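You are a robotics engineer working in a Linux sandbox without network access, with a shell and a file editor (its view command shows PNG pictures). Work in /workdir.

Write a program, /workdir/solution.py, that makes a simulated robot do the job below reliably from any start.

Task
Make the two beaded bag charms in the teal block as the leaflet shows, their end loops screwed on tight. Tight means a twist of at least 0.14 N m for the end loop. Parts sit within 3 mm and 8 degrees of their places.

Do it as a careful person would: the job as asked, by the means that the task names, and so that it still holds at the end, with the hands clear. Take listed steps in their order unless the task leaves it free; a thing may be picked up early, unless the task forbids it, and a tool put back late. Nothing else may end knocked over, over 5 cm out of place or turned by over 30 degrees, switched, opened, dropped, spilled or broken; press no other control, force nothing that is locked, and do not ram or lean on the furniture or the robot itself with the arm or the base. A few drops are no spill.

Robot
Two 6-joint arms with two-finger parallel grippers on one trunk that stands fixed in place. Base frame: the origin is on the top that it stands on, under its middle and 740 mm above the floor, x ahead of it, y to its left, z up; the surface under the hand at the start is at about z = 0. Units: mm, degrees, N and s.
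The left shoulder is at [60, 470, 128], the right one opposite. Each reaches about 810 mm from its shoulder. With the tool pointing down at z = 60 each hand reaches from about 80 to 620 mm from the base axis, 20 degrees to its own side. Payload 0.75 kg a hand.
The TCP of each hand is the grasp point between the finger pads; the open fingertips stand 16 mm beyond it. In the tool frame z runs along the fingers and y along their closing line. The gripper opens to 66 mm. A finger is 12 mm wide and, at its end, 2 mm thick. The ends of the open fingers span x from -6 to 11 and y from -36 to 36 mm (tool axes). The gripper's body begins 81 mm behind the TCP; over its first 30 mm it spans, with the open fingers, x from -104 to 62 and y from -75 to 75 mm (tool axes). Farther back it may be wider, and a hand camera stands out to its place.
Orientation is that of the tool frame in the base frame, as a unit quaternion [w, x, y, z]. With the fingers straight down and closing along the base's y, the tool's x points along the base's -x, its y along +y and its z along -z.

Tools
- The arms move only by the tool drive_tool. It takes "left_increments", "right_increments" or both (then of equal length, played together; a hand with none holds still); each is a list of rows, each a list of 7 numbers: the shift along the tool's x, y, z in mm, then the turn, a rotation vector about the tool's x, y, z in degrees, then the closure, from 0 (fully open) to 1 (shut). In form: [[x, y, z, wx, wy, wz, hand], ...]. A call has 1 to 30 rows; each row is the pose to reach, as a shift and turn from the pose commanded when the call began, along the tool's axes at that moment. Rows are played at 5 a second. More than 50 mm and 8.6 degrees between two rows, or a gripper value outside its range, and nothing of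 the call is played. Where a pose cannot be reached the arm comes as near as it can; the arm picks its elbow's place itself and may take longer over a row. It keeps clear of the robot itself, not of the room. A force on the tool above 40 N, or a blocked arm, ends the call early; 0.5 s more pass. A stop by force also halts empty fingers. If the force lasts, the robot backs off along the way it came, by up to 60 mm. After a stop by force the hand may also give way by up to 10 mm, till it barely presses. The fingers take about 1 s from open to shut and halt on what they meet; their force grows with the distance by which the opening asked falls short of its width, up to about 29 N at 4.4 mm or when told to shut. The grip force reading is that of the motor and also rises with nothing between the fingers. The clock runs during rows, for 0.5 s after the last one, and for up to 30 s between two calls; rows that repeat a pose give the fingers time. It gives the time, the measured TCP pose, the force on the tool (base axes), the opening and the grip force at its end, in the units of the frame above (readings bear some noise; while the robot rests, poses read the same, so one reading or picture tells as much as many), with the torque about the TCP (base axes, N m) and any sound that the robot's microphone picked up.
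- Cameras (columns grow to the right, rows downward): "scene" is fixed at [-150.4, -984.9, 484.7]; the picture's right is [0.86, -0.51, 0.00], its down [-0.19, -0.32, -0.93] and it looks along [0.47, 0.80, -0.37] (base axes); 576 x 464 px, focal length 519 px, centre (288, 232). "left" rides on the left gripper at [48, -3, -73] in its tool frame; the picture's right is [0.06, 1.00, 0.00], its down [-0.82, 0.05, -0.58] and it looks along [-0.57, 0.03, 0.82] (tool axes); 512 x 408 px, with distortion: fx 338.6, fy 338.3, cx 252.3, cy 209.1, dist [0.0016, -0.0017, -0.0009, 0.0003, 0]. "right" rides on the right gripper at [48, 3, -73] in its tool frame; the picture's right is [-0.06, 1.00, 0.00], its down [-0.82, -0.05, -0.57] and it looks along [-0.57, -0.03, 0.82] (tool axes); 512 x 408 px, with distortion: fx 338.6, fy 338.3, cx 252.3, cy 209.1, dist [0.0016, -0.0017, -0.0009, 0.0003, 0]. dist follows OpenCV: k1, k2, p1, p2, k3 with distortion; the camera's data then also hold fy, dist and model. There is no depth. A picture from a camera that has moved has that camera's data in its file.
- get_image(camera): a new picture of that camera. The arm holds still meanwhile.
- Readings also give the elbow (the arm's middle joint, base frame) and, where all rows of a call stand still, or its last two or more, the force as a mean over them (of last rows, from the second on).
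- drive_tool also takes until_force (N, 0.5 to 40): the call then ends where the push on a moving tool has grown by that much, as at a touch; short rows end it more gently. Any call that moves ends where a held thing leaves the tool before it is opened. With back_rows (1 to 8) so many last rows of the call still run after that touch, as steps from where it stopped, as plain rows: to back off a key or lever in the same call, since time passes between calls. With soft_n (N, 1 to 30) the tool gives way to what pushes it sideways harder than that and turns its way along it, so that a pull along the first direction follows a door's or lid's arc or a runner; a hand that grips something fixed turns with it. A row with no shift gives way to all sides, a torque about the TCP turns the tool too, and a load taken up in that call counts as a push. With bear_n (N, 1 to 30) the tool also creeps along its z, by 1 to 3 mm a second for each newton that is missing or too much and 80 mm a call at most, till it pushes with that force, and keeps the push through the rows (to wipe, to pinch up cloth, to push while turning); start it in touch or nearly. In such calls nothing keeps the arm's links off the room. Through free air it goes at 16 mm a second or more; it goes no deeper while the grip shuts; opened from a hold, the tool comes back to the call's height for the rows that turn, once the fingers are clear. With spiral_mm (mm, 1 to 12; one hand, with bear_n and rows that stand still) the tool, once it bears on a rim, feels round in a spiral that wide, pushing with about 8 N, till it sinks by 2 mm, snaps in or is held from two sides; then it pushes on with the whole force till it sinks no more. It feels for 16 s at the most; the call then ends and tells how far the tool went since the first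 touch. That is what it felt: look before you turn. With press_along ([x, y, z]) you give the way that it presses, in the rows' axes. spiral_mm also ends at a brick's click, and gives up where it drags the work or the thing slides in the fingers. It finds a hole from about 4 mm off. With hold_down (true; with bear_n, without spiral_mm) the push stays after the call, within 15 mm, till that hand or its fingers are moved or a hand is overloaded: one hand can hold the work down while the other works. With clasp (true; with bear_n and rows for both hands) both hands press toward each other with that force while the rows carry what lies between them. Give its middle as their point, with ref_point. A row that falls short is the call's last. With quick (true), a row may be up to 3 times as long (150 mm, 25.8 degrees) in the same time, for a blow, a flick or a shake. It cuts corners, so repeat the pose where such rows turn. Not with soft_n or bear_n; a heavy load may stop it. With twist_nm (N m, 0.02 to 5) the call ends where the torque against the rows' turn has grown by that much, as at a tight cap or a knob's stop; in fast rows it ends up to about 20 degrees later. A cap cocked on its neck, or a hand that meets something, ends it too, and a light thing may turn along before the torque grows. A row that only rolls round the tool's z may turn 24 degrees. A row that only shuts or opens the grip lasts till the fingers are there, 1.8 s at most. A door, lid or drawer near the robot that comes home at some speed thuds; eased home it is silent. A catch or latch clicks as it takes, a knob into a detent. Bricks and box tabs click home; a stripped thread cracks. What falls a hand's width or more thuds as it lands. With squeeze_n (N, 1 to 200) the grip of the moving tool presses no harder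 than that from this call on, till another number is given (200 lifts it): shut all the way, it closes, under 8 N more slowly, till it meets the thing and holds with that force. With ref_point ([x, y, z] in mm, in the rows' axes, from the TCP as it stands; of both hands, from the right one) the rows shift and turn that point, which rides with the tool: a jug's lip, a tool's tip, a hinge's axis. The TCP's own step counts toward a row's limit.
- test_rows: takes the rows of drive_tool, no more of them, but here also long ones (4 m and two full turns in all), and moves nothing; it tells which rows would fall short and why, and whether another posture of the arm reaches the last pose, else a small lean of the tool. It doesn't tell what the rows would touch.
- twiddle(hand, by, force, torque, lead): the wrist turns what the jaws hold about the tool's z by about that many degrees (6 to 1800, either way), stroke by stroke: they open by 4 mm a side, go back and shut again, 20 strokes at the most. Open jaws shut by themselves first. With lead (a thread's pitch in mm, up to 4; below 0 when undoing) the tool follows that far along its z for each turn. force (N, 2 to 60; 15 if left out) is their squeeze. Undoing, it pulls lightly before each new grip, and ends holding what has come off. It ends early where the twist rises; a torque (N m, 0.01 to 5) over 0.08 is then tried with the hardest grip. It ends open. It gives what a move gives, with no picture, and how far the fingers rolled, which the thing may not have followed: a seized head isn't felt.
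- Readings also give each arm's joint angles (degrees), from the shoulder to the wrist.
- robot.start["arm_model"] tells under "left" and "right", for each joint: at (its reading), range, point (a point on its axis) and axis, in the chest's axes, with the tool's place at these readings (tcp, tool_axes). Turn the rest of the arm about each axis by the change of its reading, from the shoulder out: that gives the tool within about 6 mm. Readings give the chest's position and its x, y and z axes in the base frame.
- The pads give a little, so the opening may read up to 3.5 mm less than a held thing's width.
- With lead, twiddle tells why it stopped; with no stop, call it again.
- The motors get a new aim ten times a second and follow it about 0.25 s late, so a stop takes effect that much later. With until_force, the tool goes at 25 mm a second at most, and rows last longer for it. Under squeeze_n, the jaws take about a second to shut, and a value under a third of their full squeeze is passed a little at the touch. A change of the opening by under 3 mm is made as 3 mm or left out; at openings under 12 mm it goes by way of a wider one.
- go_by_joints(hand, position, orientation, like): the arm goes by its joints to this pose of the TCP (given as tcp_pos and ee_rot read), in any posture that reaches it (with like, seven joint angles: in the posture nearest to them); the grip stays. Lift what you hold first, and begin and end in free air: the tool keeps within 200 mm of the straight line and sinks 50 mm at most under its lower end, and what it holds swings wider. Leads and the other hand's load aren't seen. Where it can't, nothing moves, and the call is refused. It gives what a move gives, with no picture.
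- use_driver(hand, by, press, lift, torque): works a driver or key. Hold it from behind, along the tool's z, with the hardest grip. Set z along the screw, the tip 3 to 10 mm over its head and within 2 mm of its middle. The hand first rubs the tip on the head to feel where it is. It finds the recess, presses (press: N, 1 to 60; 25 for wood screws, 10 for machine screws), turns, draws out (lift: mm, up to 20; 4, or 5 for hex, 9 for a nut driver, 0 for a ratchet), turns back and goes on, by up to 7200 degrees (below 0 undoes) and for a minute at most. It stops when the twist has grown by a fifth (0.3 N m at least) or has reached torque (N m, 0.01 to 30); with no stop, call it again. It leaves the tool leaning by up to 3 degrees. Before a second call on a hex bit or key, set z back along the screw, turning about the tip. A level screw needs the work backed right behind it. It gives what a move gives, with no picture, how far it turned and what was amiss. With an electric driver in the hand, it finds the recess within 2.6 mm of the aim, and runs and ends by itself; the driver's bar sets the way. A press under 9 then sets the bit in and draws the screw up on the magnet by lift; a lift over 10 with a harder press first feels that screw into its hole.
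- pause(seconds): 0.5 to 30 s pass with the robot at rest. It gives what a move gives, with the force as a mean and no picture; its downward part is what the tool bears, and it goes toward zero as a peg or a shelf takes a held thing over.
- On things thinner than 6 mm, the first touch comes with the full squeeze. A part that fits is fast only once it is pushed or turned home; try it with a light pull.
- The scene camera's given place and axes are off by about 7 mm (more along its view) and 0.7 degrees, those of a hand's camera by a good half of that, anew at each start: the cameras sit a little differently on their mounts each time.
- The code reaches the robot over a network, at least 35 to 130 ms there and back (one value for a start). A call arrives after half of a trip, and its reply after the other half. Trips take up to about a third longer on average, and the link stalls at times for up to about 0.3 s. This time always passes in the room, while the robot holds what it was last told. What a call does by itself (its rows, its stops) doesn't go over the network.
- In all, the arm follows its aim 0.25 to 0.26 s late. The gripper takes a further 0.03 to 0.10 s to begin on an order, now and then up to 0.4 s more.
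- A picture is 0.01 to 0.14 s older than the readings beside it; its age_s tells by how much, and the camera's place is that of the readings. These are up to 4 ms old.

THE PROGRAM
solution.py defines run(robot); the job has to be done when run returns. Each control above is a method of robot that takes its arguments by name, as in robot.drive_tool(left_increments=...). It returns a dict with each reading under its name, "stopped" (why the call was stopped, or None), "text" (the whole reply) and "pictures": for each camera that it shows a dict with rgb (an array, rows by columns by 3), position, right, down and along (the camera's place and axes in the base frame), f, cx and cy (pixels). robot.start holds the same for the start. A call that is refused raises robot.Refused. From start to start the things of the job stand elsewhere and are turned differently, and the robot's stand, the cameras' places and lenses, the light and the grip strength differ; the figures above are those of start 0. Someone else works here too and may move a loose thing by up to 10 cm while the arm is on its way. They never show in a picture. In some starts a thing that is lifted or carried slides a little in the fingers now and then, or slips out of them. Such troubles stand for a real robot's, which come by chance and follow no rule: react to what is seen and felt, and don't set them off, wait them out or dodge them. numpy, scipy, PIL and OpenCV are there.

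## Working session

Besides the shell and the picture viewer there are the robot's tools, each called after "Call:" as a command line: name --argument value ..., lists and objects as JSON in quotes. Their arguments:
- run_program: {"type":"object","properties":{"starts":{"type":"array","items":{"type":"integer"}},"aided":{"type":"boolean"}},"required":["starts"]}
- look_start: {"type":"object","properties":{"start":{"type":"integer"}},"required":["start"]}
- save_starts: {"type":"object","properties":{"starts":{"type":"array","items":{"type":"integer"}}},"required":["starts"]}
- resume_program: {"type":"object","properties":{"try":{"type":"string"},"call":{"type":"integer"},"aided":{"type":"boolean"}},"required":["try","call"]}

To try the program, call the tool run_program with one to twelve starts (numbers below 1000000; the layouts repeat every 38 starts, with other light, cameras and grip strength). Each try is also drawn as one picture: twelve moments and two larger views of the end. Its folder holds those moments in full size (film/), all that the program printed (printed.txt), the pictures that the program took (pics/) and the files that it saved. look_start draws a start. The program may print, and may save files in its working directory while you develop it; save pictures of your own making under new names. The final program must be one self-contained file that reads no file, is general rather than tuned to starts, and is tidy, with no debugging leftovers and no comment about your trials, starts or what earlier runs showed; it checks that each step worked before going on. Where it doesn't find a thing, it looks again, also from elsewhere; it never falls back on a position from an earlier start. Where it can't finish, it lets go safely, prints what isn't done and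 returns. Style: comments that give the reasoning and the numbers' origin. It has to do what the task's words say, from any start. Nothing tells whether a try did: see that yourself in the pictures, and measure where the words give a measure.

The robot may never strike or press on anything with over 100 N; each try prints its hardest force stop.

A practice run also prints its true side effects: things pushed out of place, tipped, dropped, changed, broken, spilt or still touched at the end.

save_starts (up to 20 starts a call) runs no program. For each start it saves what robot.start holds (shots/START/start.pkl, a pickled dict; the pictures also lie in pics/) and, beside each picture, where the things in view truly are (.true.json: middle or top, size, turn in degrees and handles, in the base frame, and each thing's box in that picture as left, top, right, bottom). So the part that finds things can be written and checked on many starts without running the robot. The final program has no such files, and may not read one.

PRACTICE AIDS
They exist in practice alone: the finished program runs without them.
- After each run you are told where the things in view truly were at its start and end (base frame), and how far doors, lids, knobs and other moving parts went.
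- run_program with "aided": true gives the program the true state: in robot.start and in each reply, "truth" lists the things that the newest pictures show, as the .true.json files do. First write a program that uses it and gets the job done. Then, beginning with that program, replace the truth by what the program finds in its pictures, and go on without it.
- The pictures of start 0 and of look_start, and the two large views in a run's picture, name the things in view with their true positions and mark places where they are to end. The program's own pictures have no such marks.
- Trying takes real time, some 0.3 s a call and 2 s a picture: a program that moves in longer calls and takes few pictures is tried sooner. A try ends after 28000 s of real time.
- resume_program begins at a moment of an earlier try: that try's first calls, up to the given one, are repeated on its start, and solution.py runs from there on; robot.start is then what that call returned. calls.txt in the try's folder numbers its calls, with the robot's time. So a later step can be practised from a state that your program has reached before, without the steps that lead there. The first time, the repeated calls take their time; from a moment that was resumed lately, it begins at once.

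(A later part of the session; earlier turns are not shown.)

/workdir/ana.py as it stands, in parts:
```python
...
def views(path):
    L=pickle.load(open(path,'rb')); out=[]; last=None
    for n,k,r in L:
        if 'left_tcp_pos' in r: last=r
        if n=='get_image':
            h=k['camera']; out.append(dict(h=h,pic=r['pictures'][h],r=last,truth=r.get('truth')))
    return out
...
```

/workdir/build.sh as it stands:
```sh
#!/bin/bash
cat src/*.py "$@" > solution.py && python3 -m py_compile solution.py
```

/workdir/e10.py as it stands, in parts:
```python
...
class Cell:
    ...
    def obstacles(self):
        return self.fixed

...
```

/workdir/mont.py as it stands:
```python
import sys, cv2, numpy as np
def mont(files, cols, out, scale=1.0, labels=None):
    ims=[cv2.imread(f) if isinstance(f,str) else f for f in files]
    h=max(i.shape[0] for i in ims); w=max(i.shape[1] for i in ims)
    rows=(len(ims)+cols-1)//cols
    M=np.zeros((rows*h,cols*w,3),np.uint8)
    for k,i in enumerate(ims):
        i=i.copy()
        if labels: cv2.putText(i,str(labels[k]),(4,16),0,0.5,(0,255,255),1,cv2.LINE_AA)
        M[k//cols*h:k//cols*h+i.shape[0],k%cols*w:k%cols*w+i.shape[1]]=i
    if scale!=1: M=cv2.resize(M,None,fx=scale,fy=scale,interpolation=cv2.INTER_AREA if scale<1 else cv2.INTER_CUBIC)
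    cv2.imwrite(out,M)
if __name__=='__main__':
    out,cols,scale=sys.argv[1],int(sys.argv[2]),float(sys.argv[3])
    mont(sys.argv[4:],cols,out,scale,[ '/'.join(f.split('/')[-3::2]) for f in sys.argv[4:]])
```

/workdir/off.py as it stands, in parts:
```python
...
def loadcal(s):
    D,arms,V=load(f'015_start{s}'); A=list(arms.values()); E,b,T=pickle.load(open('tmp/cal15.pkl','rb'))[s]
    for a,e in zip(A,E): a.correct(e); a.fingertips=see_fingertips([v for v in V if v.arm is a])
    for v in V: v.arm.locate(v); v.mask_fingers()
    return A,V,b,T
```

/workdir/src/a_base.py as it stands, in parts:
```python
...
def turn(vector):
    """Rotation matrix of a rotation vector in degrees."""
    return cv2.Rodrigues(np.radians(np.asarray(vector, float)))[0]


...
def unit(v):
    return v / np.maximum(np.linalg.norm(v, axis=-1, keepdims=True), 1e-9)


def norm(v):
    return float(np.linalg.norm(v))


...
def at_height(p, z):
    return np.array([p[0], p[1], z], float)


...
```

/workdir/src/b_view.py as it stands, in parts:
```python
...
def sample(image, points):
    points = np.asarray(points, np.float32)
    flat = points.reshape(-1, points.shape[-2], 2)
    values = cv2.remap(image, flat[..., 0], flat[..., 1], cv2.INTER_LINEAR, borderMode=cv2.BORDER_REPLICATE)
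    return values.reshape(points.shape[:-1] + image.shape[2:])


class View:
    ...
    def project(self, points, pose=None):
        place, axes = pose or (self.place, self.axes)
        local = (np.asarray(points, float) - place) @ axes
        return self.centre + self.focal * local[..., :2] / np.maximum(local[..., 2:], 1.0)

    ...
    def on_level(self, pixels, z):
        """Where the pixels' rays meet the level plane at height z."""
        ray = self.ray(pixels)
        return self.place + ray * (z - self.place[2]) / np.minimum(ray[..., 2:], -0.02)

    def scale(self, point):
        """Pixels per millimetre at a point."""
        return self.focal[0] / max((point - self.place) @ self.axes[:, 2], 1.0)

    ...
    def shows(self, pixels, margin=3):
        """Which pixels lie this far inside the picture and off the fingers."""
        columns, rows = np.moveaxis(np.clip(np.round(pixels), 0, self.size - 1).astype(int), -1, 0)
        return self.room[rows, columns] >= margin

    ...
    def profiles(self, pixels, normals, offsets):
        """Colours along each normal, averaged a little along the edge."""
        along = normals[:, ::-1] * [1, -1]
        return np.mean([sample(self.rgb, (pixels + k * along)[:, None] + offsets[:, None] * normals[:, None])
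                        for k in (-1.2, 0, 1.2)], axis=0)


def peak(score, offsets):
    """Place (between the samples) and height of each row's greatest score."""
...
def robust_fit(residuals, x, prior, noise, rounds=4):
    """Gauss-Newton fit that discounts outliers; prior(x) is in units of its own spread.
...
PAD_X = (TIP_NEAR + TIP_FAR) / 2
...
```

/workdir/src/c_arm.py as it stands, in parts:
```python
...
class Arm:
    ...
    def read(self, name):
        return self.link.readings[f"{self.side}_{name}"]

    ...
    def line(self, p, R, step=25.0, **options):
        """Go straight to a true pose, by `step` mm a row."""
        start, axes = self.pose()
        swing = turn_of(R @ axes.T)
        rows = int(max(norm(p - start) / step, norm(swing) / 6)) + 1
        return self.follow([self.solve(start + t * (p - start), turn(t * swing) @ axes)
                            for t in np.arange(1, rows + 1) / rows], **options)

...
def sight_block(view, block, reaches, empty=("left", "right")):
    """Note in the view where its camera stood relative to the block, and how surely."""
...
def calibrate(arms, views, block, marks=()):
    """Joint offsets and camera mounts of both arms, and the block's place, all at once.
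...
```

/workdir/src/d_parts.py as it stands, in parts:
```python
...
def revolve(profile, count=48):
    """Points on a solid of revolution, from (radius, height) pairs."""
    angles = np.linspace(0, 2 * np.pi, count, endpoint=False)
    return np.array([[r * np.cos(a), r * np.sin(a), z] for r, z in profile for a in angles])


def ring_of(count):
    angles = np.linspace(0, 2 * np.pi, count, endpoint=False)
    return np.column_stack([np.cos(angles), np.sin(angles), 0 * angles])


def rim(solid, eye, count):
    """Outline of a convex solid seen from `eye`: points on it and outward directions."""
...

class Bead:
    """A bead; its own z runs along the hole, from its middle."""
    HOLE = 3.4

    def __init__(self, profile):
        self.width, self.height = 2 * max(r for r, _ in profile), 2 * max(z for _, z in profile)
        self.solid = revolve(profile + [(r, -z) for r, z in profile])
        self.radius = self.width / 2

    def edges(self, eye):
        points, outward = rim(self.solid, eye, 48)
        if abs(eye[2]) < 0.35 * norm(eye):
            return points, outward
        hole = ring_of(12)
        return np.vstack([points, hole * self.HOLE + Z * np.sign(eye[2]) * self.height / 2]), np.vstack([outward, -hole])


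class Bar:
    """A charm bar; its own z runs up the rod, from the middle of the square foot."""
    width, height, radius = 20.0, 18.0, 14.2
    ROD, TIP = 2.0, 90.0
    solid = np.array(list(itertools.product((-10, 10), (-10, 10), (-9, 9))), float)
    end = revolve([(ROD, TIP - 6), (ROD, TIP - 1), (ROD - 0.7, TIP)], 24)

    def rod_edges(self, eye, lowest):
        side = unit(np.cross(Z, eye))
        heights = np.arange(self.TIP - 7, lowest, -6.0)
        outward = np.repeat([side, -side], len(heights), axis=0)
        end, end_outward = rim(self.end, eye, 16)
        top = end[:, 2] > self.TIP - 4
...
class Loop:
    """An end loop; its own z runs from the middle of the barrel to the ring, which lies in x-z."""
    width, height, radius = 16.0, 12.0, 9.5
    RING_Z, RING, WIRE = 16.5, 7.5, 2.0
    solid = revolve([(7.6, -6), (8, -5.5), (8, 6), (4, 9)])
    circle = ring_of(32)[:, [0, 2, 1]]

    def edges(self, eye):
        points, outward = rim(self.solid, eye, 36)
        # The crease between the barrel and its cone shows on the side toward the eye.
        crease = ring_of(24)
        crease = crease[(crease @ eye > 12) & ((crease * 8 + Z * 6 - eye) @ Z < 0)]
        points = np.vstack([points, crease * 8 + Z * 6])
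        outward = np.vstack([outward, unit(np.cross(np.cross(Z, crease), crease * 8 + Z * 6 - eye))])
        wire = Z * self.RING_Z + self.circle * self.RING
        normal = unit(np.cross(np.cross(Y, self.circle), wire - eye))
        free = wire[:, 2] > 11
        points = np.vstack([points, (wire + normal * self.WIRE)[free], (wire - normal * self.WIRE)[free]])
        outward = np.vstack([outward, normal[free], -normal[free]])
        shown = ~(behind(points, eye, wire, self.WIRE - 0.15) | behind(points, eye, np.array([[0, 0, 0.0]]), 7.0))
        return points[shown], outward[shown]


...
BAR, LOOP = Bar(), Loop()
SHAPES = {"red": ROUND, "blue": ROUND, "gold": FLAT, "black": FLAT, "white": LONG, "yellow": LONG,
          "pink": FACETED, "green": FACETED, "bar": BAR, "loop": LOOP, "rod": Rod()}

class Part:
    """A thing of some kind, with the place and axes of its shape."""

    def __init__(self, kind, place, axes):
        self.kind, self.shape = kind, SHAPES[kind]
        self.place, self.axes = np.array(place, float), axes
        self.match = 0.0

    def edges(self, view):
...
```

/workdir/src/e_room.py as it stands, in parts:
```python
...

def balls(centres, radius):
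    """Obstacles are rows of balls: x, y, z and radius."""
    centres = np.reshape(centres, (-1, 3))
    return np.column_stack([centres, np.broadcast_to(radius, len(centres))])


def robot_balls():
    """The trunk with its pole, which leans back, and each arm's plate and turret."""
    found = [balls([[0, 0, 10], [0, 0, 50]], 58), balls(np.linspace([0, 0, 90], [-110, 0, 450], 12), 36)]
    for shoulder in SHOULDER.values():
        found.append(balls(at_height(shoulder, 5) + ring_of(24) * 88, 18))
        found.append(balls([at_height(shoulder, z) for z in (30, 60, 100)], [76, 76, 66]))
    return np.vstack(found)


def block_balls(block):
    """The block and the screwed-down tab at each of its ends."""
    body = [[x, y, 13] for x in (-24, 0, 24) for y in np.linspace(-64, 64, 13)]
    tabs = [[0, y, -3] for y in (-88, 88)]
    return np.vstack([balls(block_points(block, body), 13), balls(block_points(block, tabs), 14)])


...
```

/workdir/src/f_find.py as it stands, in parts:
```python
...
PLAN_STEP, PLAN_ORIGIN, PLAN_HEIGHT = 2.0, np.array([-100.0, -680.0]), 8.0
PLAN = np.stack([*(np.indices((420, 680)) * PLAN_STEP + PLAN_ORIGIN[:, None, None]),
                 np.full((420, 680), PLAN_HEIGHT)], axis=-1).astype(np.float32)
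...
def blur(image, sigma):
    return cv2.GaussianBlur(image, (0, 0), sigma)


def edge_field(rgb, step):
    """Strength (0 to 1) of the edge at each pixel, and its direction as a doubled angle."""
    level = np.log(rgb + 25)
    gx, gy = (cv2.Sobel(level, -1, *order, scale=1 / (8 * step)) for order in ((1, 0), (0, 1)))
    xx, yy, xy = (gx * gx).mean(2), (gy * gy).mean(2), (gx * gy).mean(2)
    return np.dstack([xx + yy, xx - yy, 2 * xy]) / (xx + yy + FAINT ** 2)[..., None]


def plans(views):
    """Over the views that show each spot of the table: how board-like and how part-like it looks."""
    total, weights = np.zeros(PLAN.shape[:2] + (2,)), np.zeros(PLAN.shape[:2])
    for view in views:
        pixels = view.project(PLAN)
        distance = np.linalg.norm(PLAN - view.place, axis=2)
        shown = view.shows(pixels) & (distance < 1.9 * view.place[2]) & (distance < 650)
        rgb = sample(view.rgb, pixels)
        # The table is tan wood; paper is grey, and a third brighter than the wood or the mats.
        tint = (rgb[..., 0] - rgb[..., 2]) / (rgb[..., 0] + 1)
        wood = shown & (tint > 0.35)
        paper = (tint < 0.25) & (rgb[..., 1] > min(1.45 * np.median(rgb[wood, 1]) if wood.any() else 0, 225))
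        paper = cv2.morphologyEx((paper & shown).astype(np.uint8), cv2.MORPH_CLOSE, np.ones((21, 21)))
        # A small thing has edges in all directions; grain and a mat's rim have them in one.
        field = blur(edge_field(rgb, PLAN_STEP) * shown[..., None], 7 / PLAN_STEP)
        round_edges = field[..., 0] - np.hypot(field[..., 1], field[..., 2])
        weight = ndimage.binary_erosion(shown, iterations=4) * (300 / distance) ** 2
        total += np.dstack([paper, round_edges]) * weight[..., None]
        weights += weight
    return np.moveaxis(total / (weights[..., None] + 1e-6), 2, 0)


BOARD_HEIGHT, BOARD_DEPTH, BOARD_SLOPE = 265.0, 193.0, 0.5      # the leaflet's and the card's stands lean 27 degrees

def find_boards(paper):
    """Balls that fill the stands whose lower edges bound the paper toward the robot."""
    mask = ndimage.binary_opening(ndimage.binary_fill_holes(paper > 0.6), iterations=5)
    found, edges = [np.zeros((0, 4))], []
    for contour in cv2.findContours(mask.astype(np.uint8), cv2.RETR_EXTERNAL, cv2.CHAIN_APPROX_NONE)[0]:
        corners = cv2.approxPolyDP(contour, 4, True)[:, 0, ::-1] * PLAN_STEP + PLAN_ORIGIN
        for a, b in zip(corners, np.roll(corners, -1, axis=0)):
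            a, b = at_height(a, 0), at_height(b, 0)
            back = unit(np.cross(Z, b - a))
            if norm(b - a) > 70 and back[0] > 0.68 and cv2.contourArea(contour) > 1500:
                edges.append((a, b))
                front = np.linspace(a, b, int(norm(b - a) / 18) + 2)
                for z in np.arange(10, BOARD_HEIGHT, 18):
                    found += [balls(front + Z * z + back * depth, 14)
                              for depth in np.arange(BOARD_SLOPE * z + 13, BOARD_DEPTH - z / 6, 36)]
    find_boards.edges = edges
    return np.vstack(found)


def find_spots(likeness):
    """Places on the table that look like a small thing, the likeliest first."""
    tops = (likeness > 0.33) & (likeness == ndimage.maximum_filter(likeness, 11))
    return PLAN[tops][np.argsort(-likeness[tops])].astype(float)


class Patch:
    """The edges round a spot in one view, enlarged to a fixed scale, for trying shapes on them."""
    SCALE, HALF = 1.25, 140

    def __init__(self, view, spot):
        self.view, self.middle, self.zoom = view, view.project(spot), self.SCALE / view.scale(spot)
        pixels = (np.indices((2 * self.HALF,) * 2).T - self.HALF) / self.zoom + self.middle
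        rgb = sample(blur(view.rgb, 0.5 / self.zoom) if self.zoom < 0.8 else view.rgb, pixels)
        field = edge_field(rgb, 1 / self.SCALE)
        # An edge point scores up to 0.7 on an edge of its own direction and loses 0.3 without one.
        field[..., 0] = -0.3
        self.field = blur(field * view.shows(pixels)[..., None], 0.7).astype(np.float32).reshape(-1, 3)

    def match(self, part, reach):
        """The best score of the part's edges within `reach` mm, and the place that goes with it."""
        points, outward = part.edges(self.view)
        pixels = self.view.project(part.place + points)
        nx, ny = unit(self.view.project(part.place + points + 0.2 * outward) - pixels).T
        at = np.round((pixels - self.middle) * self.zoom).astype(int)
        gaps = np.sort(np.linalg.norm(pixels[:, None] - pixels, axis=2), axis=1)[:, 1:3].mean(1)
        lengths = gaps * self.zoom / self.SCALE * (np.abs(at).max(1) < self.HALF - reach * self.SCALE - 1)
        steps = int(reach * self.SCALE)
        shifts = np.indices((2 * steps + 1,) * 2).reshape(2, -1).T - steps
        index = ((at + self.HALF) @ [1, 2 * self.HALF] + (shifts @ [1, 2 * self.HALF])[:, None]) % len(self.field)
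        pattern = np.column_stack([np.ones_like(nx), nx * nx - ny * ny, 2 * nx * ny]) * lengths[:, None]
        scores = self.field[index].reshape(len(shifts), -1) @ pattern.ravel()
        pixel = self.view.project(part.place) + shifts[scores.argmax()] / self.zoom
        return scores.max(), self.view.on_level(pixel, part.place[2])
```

```bash
cd /workdir
python3 - <<'E'
s=open('src/d_parts.py').read()
i=s.index("class Bead:"); j=s.index("class Bar:")
s=s[:i]+'''class Bead:
    """A bead; its own z runs along the hole, from its middle."""
    HOLE = 3.4
    period, grip_yaws, grip = 1, range(0, 360, 15), np.array([PAD_X, 0, 11.5])

    def __init__(self, profile):
        self.width, self.height = 2 * max(r for r, _ in profile), 2 * max(z for _, z in profile)
        self.solid = revolve(profile + [(r, -z) for r, z in profile])
        self.balls = balls([0, 0, 0], 11)

    def edges(self, eye):
        points, outward = rim(self.solid, eye, 48)
        if abs(eye[2]) < 0.35 * norm(eye):
            return points, outward
        hole = ring_of(12)
        return np.vstack([points, hole * self.HOLE + Z * np.sign(eye[2]) * self.height / 2]), np.vstack([outward, -hole])


'''+s[j:]
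s=s.replace('''    width, height, radius = 20.0, 18.0, 14.2
    ROD, TIP = 2.0, 90.0
''','''    width, height = 20.0, 18.0
    ROD, TIP = 2.0, 90.0
    # The fingers take the upper half of the foot, so that the lower half can enter the socket.
    period, grip_yaws, grip = 90, range(0, 360, 90), np.array([PAD_X, 0, 16.5])
    balls = np.vstack([balls([0, 0, 0], 14), balls(np.linspace(Z * 16, Z * 88, 10), 3)])
''')
s=s.replace('''    width, height, radius = 16.0, 12.0, 9.5
''','''    width, height = 16.0, 12.0
    # The barrel sits firmest 22.5 degrees off the ring's plane, and near the axis that the wrist rolls about.
    period, grip_yaws, grip = 180, (22.5, -22.5, 157.5, -157.5), np.array([1.2, 0, 11.5])
    balls = balls([[0, 0, 0], [0, 0, 16.5]], 10)
''')
s=s.replace('''def ring_of(count):''','''def balls(centres, radius):
    """Obstacles are rows of balls: x, y, z and radius."""
    centres = np.reshape(centres, (-1, 3))
    return np.column_stack([centres, np.broadcast_to(radius, len(centres))])


def ring_of(count):''')
i=s.index("class Part:")
s=s[:i]+'''# Their colours as the hand cameras show them: medians over many views and lights.
COLOURS = {"red": (190, 35, 35), "blue": (44, 76, 172), "gold": (195, 152, 70), "black": (50, 46, 42),
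           "white": (190, 178, 162), "yellow": (185, 145, 25), "pink": (225, 110, 152), "green": (45, 140, 80),
           "bar": (160, 157, 152), "loop": (160, 155, 148)}


def lying(yaw, tilt=90):
    """Axes of a part whose own z is tipped toward `yaw`, with its own x level."""
    return turn(Z * (yaw + 90)) @ turn(X * tilt)


class Part:
    """A thing of some kind, with the place and axes of its shape."""

    def __init__(self, kind, place, axes):
        self.kind, self.shape = kind, SHAPES[kind]
        self.place, self.axes = np.array(place, float), axes

    @classmethod
    def resting(cls, kind, spot, axes, floor=0.0):
        return cls(kind, at_height(spot, floor - np.min(SHAPES[kind].solid @ axes[2])), axes)

    def carried(self, p, R):
        """A part that is given in the axes of a tool with this pose, in the base frame."""
        return Part(self.kind, p + R @ self.place, R @ self.axes)

    def relative(self, p, R):
        return Part(self.kind, R.T @ (self.place - p), R.T @ self.axes)

    def tilt(self):
        """Degrees from upright; a bead is the same either way up."""
        up = abs(self.axes[2, 2]) if isinstance(self.shape, Bead) else self.axes[2, 2]
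        return float(np.degrees(np.arccos(np.clip(up, -1, 1))))

    def balls(self):
        return balls(self.place + self.shape.balls[:, :3] @ self.axes.T, self.shape.balls[:, 3])

    def edges(self, view):
        points, outward = self.shape.edges((view.place - self.place) @ self.axes)
        return points @ self.axes.T, outward @ self.axes.T

    def off_colour(self, view):
        """How far the part's colour in the view is from its kind's, where glare leaves it any."""
        outline = rim(self.shape.solid, (view.place - self.place) @ self.axes, 16)[0] @ self.axes.T
        pixels = view.project(self.place + outline * np.array([0.55, 0.7, 0.82])[:, None, None])
        ratios = np.log((sample(view.rgb, pixels)[view.shows(pixels)] + 15) / (np.array(COLOURS[self.kind]) + 15))
        if not len(ratios):
            return 0.0
        brightness = ratios.mean(1, keepdims=True)
        return np.percentile(np.linalg.norm(ratios - 0.8 * brightness, axis=1), 25)

    def fit(self, view, reaches, spread, frame=np.eye(3)):
        """Move the part until its edges lie on the picture's.

        `spread` tells how far it may shift (mm) and turn (degrees) along the axes
        of `frame`. Gives the share of the edges that found their match.
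        """
        place, axes, x = self.place, self.axes, np.zeros(6)
        for reach in reaches:
            self.place, self.axes = place + frame @ x[:3], turn(frame @ x[3:]) @ axes
            points, outward = self.edges(view)
            pixels = view.project(self.place + points)
            normals = unit(view.project(self.place + points + 0.2 * outward) - pixels)
            seen = view.shows(pixels, 1)
            offsets = np.arange(-reach - 1.5, reach + 1.6, 0.5)
            colours = view.profiles(pixels, normals, offsets)
            step = np.linalg.norm(colours[:, 4:] - colours[:, :-4], axis=2) / (colours[:, 2:-2].mean(2) + 40)
            shift, strength = peak(step * np.exp(-0.25 * (offsets[2:-2] / reach) ** 2), offsets[2:-2])
            good = seen & (strength > 0.06)
            if good.sum() < 8:
                return 0.0
            edges, own = (pixels + shift[:, None] * normals)[good], points[good] @ self.axes

            def residuals(x):
                moved = place + frame @ x[:3] + own @ (turn(frame @ x[3:]) @ axes).T
                return np.sum((view.project(moved) - edges) * normals[good], 1)

            x, _ = robust_fit(residuals, x, lambda x: x / np.array(spread), max(0.5, reach / 5), rounds=3)
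        self.place, self.axes = place + frame @ x[:3], turn(frame @ x[3:]) @ axes
        return float(np.sum(np.abs(residuals(x)) < 1.0) / max(seen.sum(), 0.5 * len(seen)))
'''
open('src/d_parts.py','w').write(s)

s=open('src/e_room.py').read()
i=s.index("def balls("); j=s.index("def robot_balls")
s=s[:i]+'''def gaps(obstacles, points):
    """Distance from each point to the nearest obstacle."""
    return np.array([np.min(np.linalg.norm(obstacles[:, :3] - p, axis=1) - obstacles[:, 3]) for p in points])


'''+s[j:]
open('src/e_room.py','w').write(s)

s=open('src/f_find.py').read()
i=s.index("def plans(views):"); j=s.index("BOARD_HEIGHT,")
s=s[:i]+'''class Plan:
    """For each spot of the table, how much it looks like paper and like a small thing in the views so far."""

    def __init__(self, views=()):
        self.views = []
        self.votes, self.weights = np.zeros((2, 2) + PLAN.shape[:2])
        for view in views:
            self.add(view)

    def add(self, view):
        self.views.append(view)
        pixels, distance = view.project(PLAN), np.linalg.norm(PLAN - view.place, axis=2)
        shown = view.shows(pixels) & (distance < min(2 * view.place[2], 650))
        rgb = sample(view.rgb, pixels)
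        r, g, b = np.moveaxis(rgb + 1, -1, 0)
        # Wood is tan. The mats are grey and 0.9 to 1.2 times as bright, paper 1.2 to 1.9 times.
        # Other colours are things or print, and have no vote.
        wood = shown & (np.abs(b / r - 0.56) < 0.12) & (np.abs(g / r - 0.8) < 0.1)
        brightness = g / (np.median(g[wood]) if wood.any() else 140)
        grey = (np.abs(b / r - 0.92) < 0.16) & (brightness > 0.75)
        paper = grey * np.clip((brightness - 1.12) / 0.25, 0, 1)
        # A small thing has edges in all directions; grain or a mat's rim has them in one.
        field = blur(edge_field(rgb, PLAN_STEP) * shown[..., None], 7 / PLAN_STEP)
        weight = ndimage.binary_erosion(shown, iterations=4) * (300 / distance) ** 2
        weights = np.array([weight * (wood | grey), weight])
        self.votes += weights * [paper, field[..., 0] - np.hypot(field[..., 1], field[..., 2])]
        self.weights += weights

    def paper(self):
        return blur(self.votes[0], 2) / (blur(self.weights[0], 2) + 1e-3) > 0.45

    def spots(self):
        """Places that look like a small thing, the likeliest first. Parts reach 0.45 to 0.8."""
        likeness = self.votes[1] / (self.weights[1] + 1e-3)
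        tops = (likeness > 0.33) & (likeness == ndimage.maximum_filter(likeness, 11))
        return PLAN[tops][np.argsort(-likeness[tops])].astype(float)


'''+s[j:]
i=s.index("def find_spots"); j=s.index("class Patch")
s=s[:i]+s[j:]
s=s.replace("mask = ndimage.binary_opening(ndimage.binary_fill_holes(paper > 0.6), iterations=5)",
 "mask = ndimage.binary_opening(ndimage.binary_closing(paper, np.ones((15, 15))), iterations=5)")
s=s.replace("    find_boards.edges = edges\n","    find_boards.edges = edges  # DEV\n").replace("                edges.append((a, b))\n","                edges.append((a, b))  # DEV\n").replace("    found, edges = [np.zeros((0, 4))], []\n","    found = [np.zeros((0, 4))]\n    edges = []  # DEV\n")
s=s.replace('''        """The best score of the part's edges within `reach` mm, and the place that goes with it."""''','''        """The best score of the part's edges within `reach` mm, and the pixel of its place there."""''')
s=s.replace('''        pixel = self.view.project(part.place) + shifts[scores.argmax()] / self.zoom
        return scores.max(), self.view.on_level(pixel, part.place[2])
''','''        return scores.max(), self.view.project(part.place) + shifts[scores.argmax()] / self.zoom
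''').replace("gaps = np.sort","spacing = np.sort").replace("lengths = gaps *","lengths = spacing *")
s+='''

def postures(shape, fallen):
    """The ways that a shape may rest: as it is laid out, or any way after a fall."""
    upright = [turn(Z * yaw) for yaw in range(0, shape.period, 10)]
    if isinstance(shape, Bead):
        tipped = [lying(yaw, tilt) for tilt, full in ((30, 360), (60, 360), (90, 180)) for yaw in range(0, full, 20)]
    else:
        tipped = [lying(yaw) for yaw in range(0, 360, 4 if shape is BAR else 12)]
    return upright + tipped if fallen else tipped if shape is LOOP else upright


def recognise(views, spot, kinds, fallen=False, reach=8, floor=0.0):
    """The part that best explains a spot in these views, its score, and its pixel in each view.

    The score is roughly 0.6 for each mm of matching edge: 25 to 80 for a part, under 12 for clutter.
    """
    patches, best = [Patch(view, spot) for view in views], (-np.inf, None, None)
    for shape in {SHAPES[kind] for kind in kinds}:
        alike = [kind for kind in kinds if SHAPES[kind] is shape]
        # A lying loop's middle is halfway between its barrel and its ring.
        trials = [Part.resting(alike[0], spot - axes[:, 2] * 9 * (shape is LOOP), axes, floor)
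                  for axes in postures(shape, fallen)]
        matches = [[patch.match(trial, reach) for patch in patches] for trial in trials]
        scores = [np.mean([m[0] for m in row]) - 2 * (fallen and trial.tilt() > 0) for row, trial in zip(matches, trials)]
        trial, pixels = trials[np.argmax(scores)], [m[1] for m in matches[np.argmax(scores)]]
        places = [view.on_level(pixel, trial.place[2]) for view, pixel in zip(views, pixels)]
        for kind in alike:
            off = np.median([Part(kind, place, trial.axes).off_colour(view) for view, place in zip(views, places)])
            score = max(scores) - 70 * max(off - 0.15, 0)
            if score > best[0]:
                best = score, Part(kind, np.median(places, axis=0), trial.axes), pixels
    return best
'''
open('src/f_find.py','w').write(s)
E
cat > b8.py <<'E'
exec(open('off.py').read())
out=[]
for s in range(6):
    A,V,b,T=loadcal(s); t0=time.time()
    for v in V:
        if v.scale(at_height(b,24))>0.55: sight_block(v,b,(4,2,2))
    P=Plan(V); paper=P.paper(); B=find_boards(paper); blob=P.votes[1]/(P.weights[1]+1e-3)
    im=np.dstack([paper*255,np.clip(blob*600,0,255),np.clip(blob*600,0,255)]).astype(np.uint8).copy()
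    px=lambda p:tuple(((p[:2]-PLAN_ORIGIN)/2).astype(int)[::-1].tolist())
    for e in find_boards.edges: cv2.line(im,px(e[0]),px(e[1]),(0,0,255),2)
    fixed=np.vstack([B,robot_balls(),block_balls(b)]); res=[]; marks=[]; parts=[]
    for spot in P.spots():
        if gaps(fixed,[spot])[0]<7 or norm((spot-at_height(b,0))[:2])>470 or any(norm(p.place-spot)<25 for p in parts): continue
        vs=sorted([v for v in V if v.shows(v.project(spot),18*v.scale(spot)) and v.scale(spot)>0.5],key=lambda v:-v.scale(spot))[:8]
        if not vs: continue
        sc,part,pix=recognise(vs[:5],spot,list(COLOURS))
        tr=min(T,key=lambda t:norm((t['centre']-spot)[:2])); name=tr['name'] if norm((tr['centre']-spot)[:2])<20 else 'none'
        if sc>5 or name!='none': res.append('%s:%s:%d'%(name[:4],part.kind,sc))
        if sc>14:
            parts.append(part); part.tr=tr; m=[Patch(v,spot).match(part,8) for v in vs]; marks.append((part.place[2],[(v,x[1]) for v,x in zip(vs,m) if x[0]>0.5*sc]))
    print(s,round(time.time()-t0),*res)
    def err():
        E=[]
        for p,(h,rays) in zip(parts,marks):
            c=np.mean([v.on_level(u,h) for v,u in rays],0)+(p.axes[:,2]*10 if p.kind=='loop' else 0); E.append((c-p.tr['centre'])[:2])
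        E=np.array(E); return E.mean(0),E.std(0)
    e0=err(); t0=time.time(); b=calibrate(A,V,b,[m for m in marks if len(m[1])>1]); print('   ',*e0,'->',*err(),b,round(time.time()-t0,1),calibrate.fit.fun[24:].std().round(2))
    out.append(im[::-1,::-1])
mont(out,3,'tmp/a.png',0.7)
E
python3 b8.py
```

```text
0 13 roun:red:52 end :loop:31 flat:gold:37 long:yellow:35 flat:black:42 roun:blue:46 flat:black:49 flat:gold:34 face:green:37 face:pink:47 end :loop:14 char:bar:75 long:white:29 char:bar:63 none:loop:5
    [ 4.89 -0.5 ] [1.95 1.46] -> [ 3.8 -1. ] [1.71 1.19] [264.26 -91.09  -0.58] 0.6 0.9
1 12 roun:red:52 roun:blue:52 face:green:38 flat:black:42 long:yellow:45 end :loop:40 face:pink:34 flat:black:44 flat:gold:28 long:white:25 end :loop:22 flat:gold:27 char:bar:53 char:bar:51
    [ 0.62 -3.07] [1.45 1.82] -> [ 3.95 -3.97] [1.33 1.49] [313.27 -42.98  -0.4 ] 0.6 1.2
2 11 roun:red:54 roun:blue:47 flat:black:48 flat:black:46 face:green:41 flat:gold:40 end :loop:36 long:yellow:41 flat:gold:42 end :loop:34 face:pink:39 long:white:31 char:bar:78 char:bar:75
    [2.16 1.48] [0.74 0.68] -> [2.79 0.35] [0.57 0.48] [312.27 -39.68   0.13] 0.5 0.93
3 11 roun:red:50 roun:blue:46 flat:black:50 flat:gold:36 flat:black:44 end :loop:40 long:yellow:37 flat:gold:34 face:green:34 face:pink:29 end :loop:43 char:bar:81 none:loop:20 long:white:26 char:bar:56 none:white:14
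    [18.64 14.16] [51.44 42.62] -> [18.61 13.91] [51.49 42.75] [259.76 -89.68   0.2 ] 0.5 0.84
4 11 roun:blue:51 flat:black:44 flat:gold:39 flat:gold:42 face:green:43 long:yellow:27 end :loop:33 end :loop:38 flat:black:47 face:pink:43 roun:red:50 long:white:23 char:bar:75 char:bar:75
    [ 3.1  -1.65] [0.69 0.76] -> [ 2.95 -1.65] [0.65 0.55] [312.95 -41.74  -0.1 ] 0.5 0.91
5 10 roun:red:54 flat:black:51 roun:blue:45 flat:gold:36 end :loop:32 face:green:39 flat:black:46 flat:gold:30 end :loop:35 long:white:25 long:white:25 char:bar:65 char:bar:69
    [-2.    2.85] [2.57 2.45] -> [0.36 2.78] [2.82 2.35] [358.39  14.37   1.05] 0.9 0.79
```

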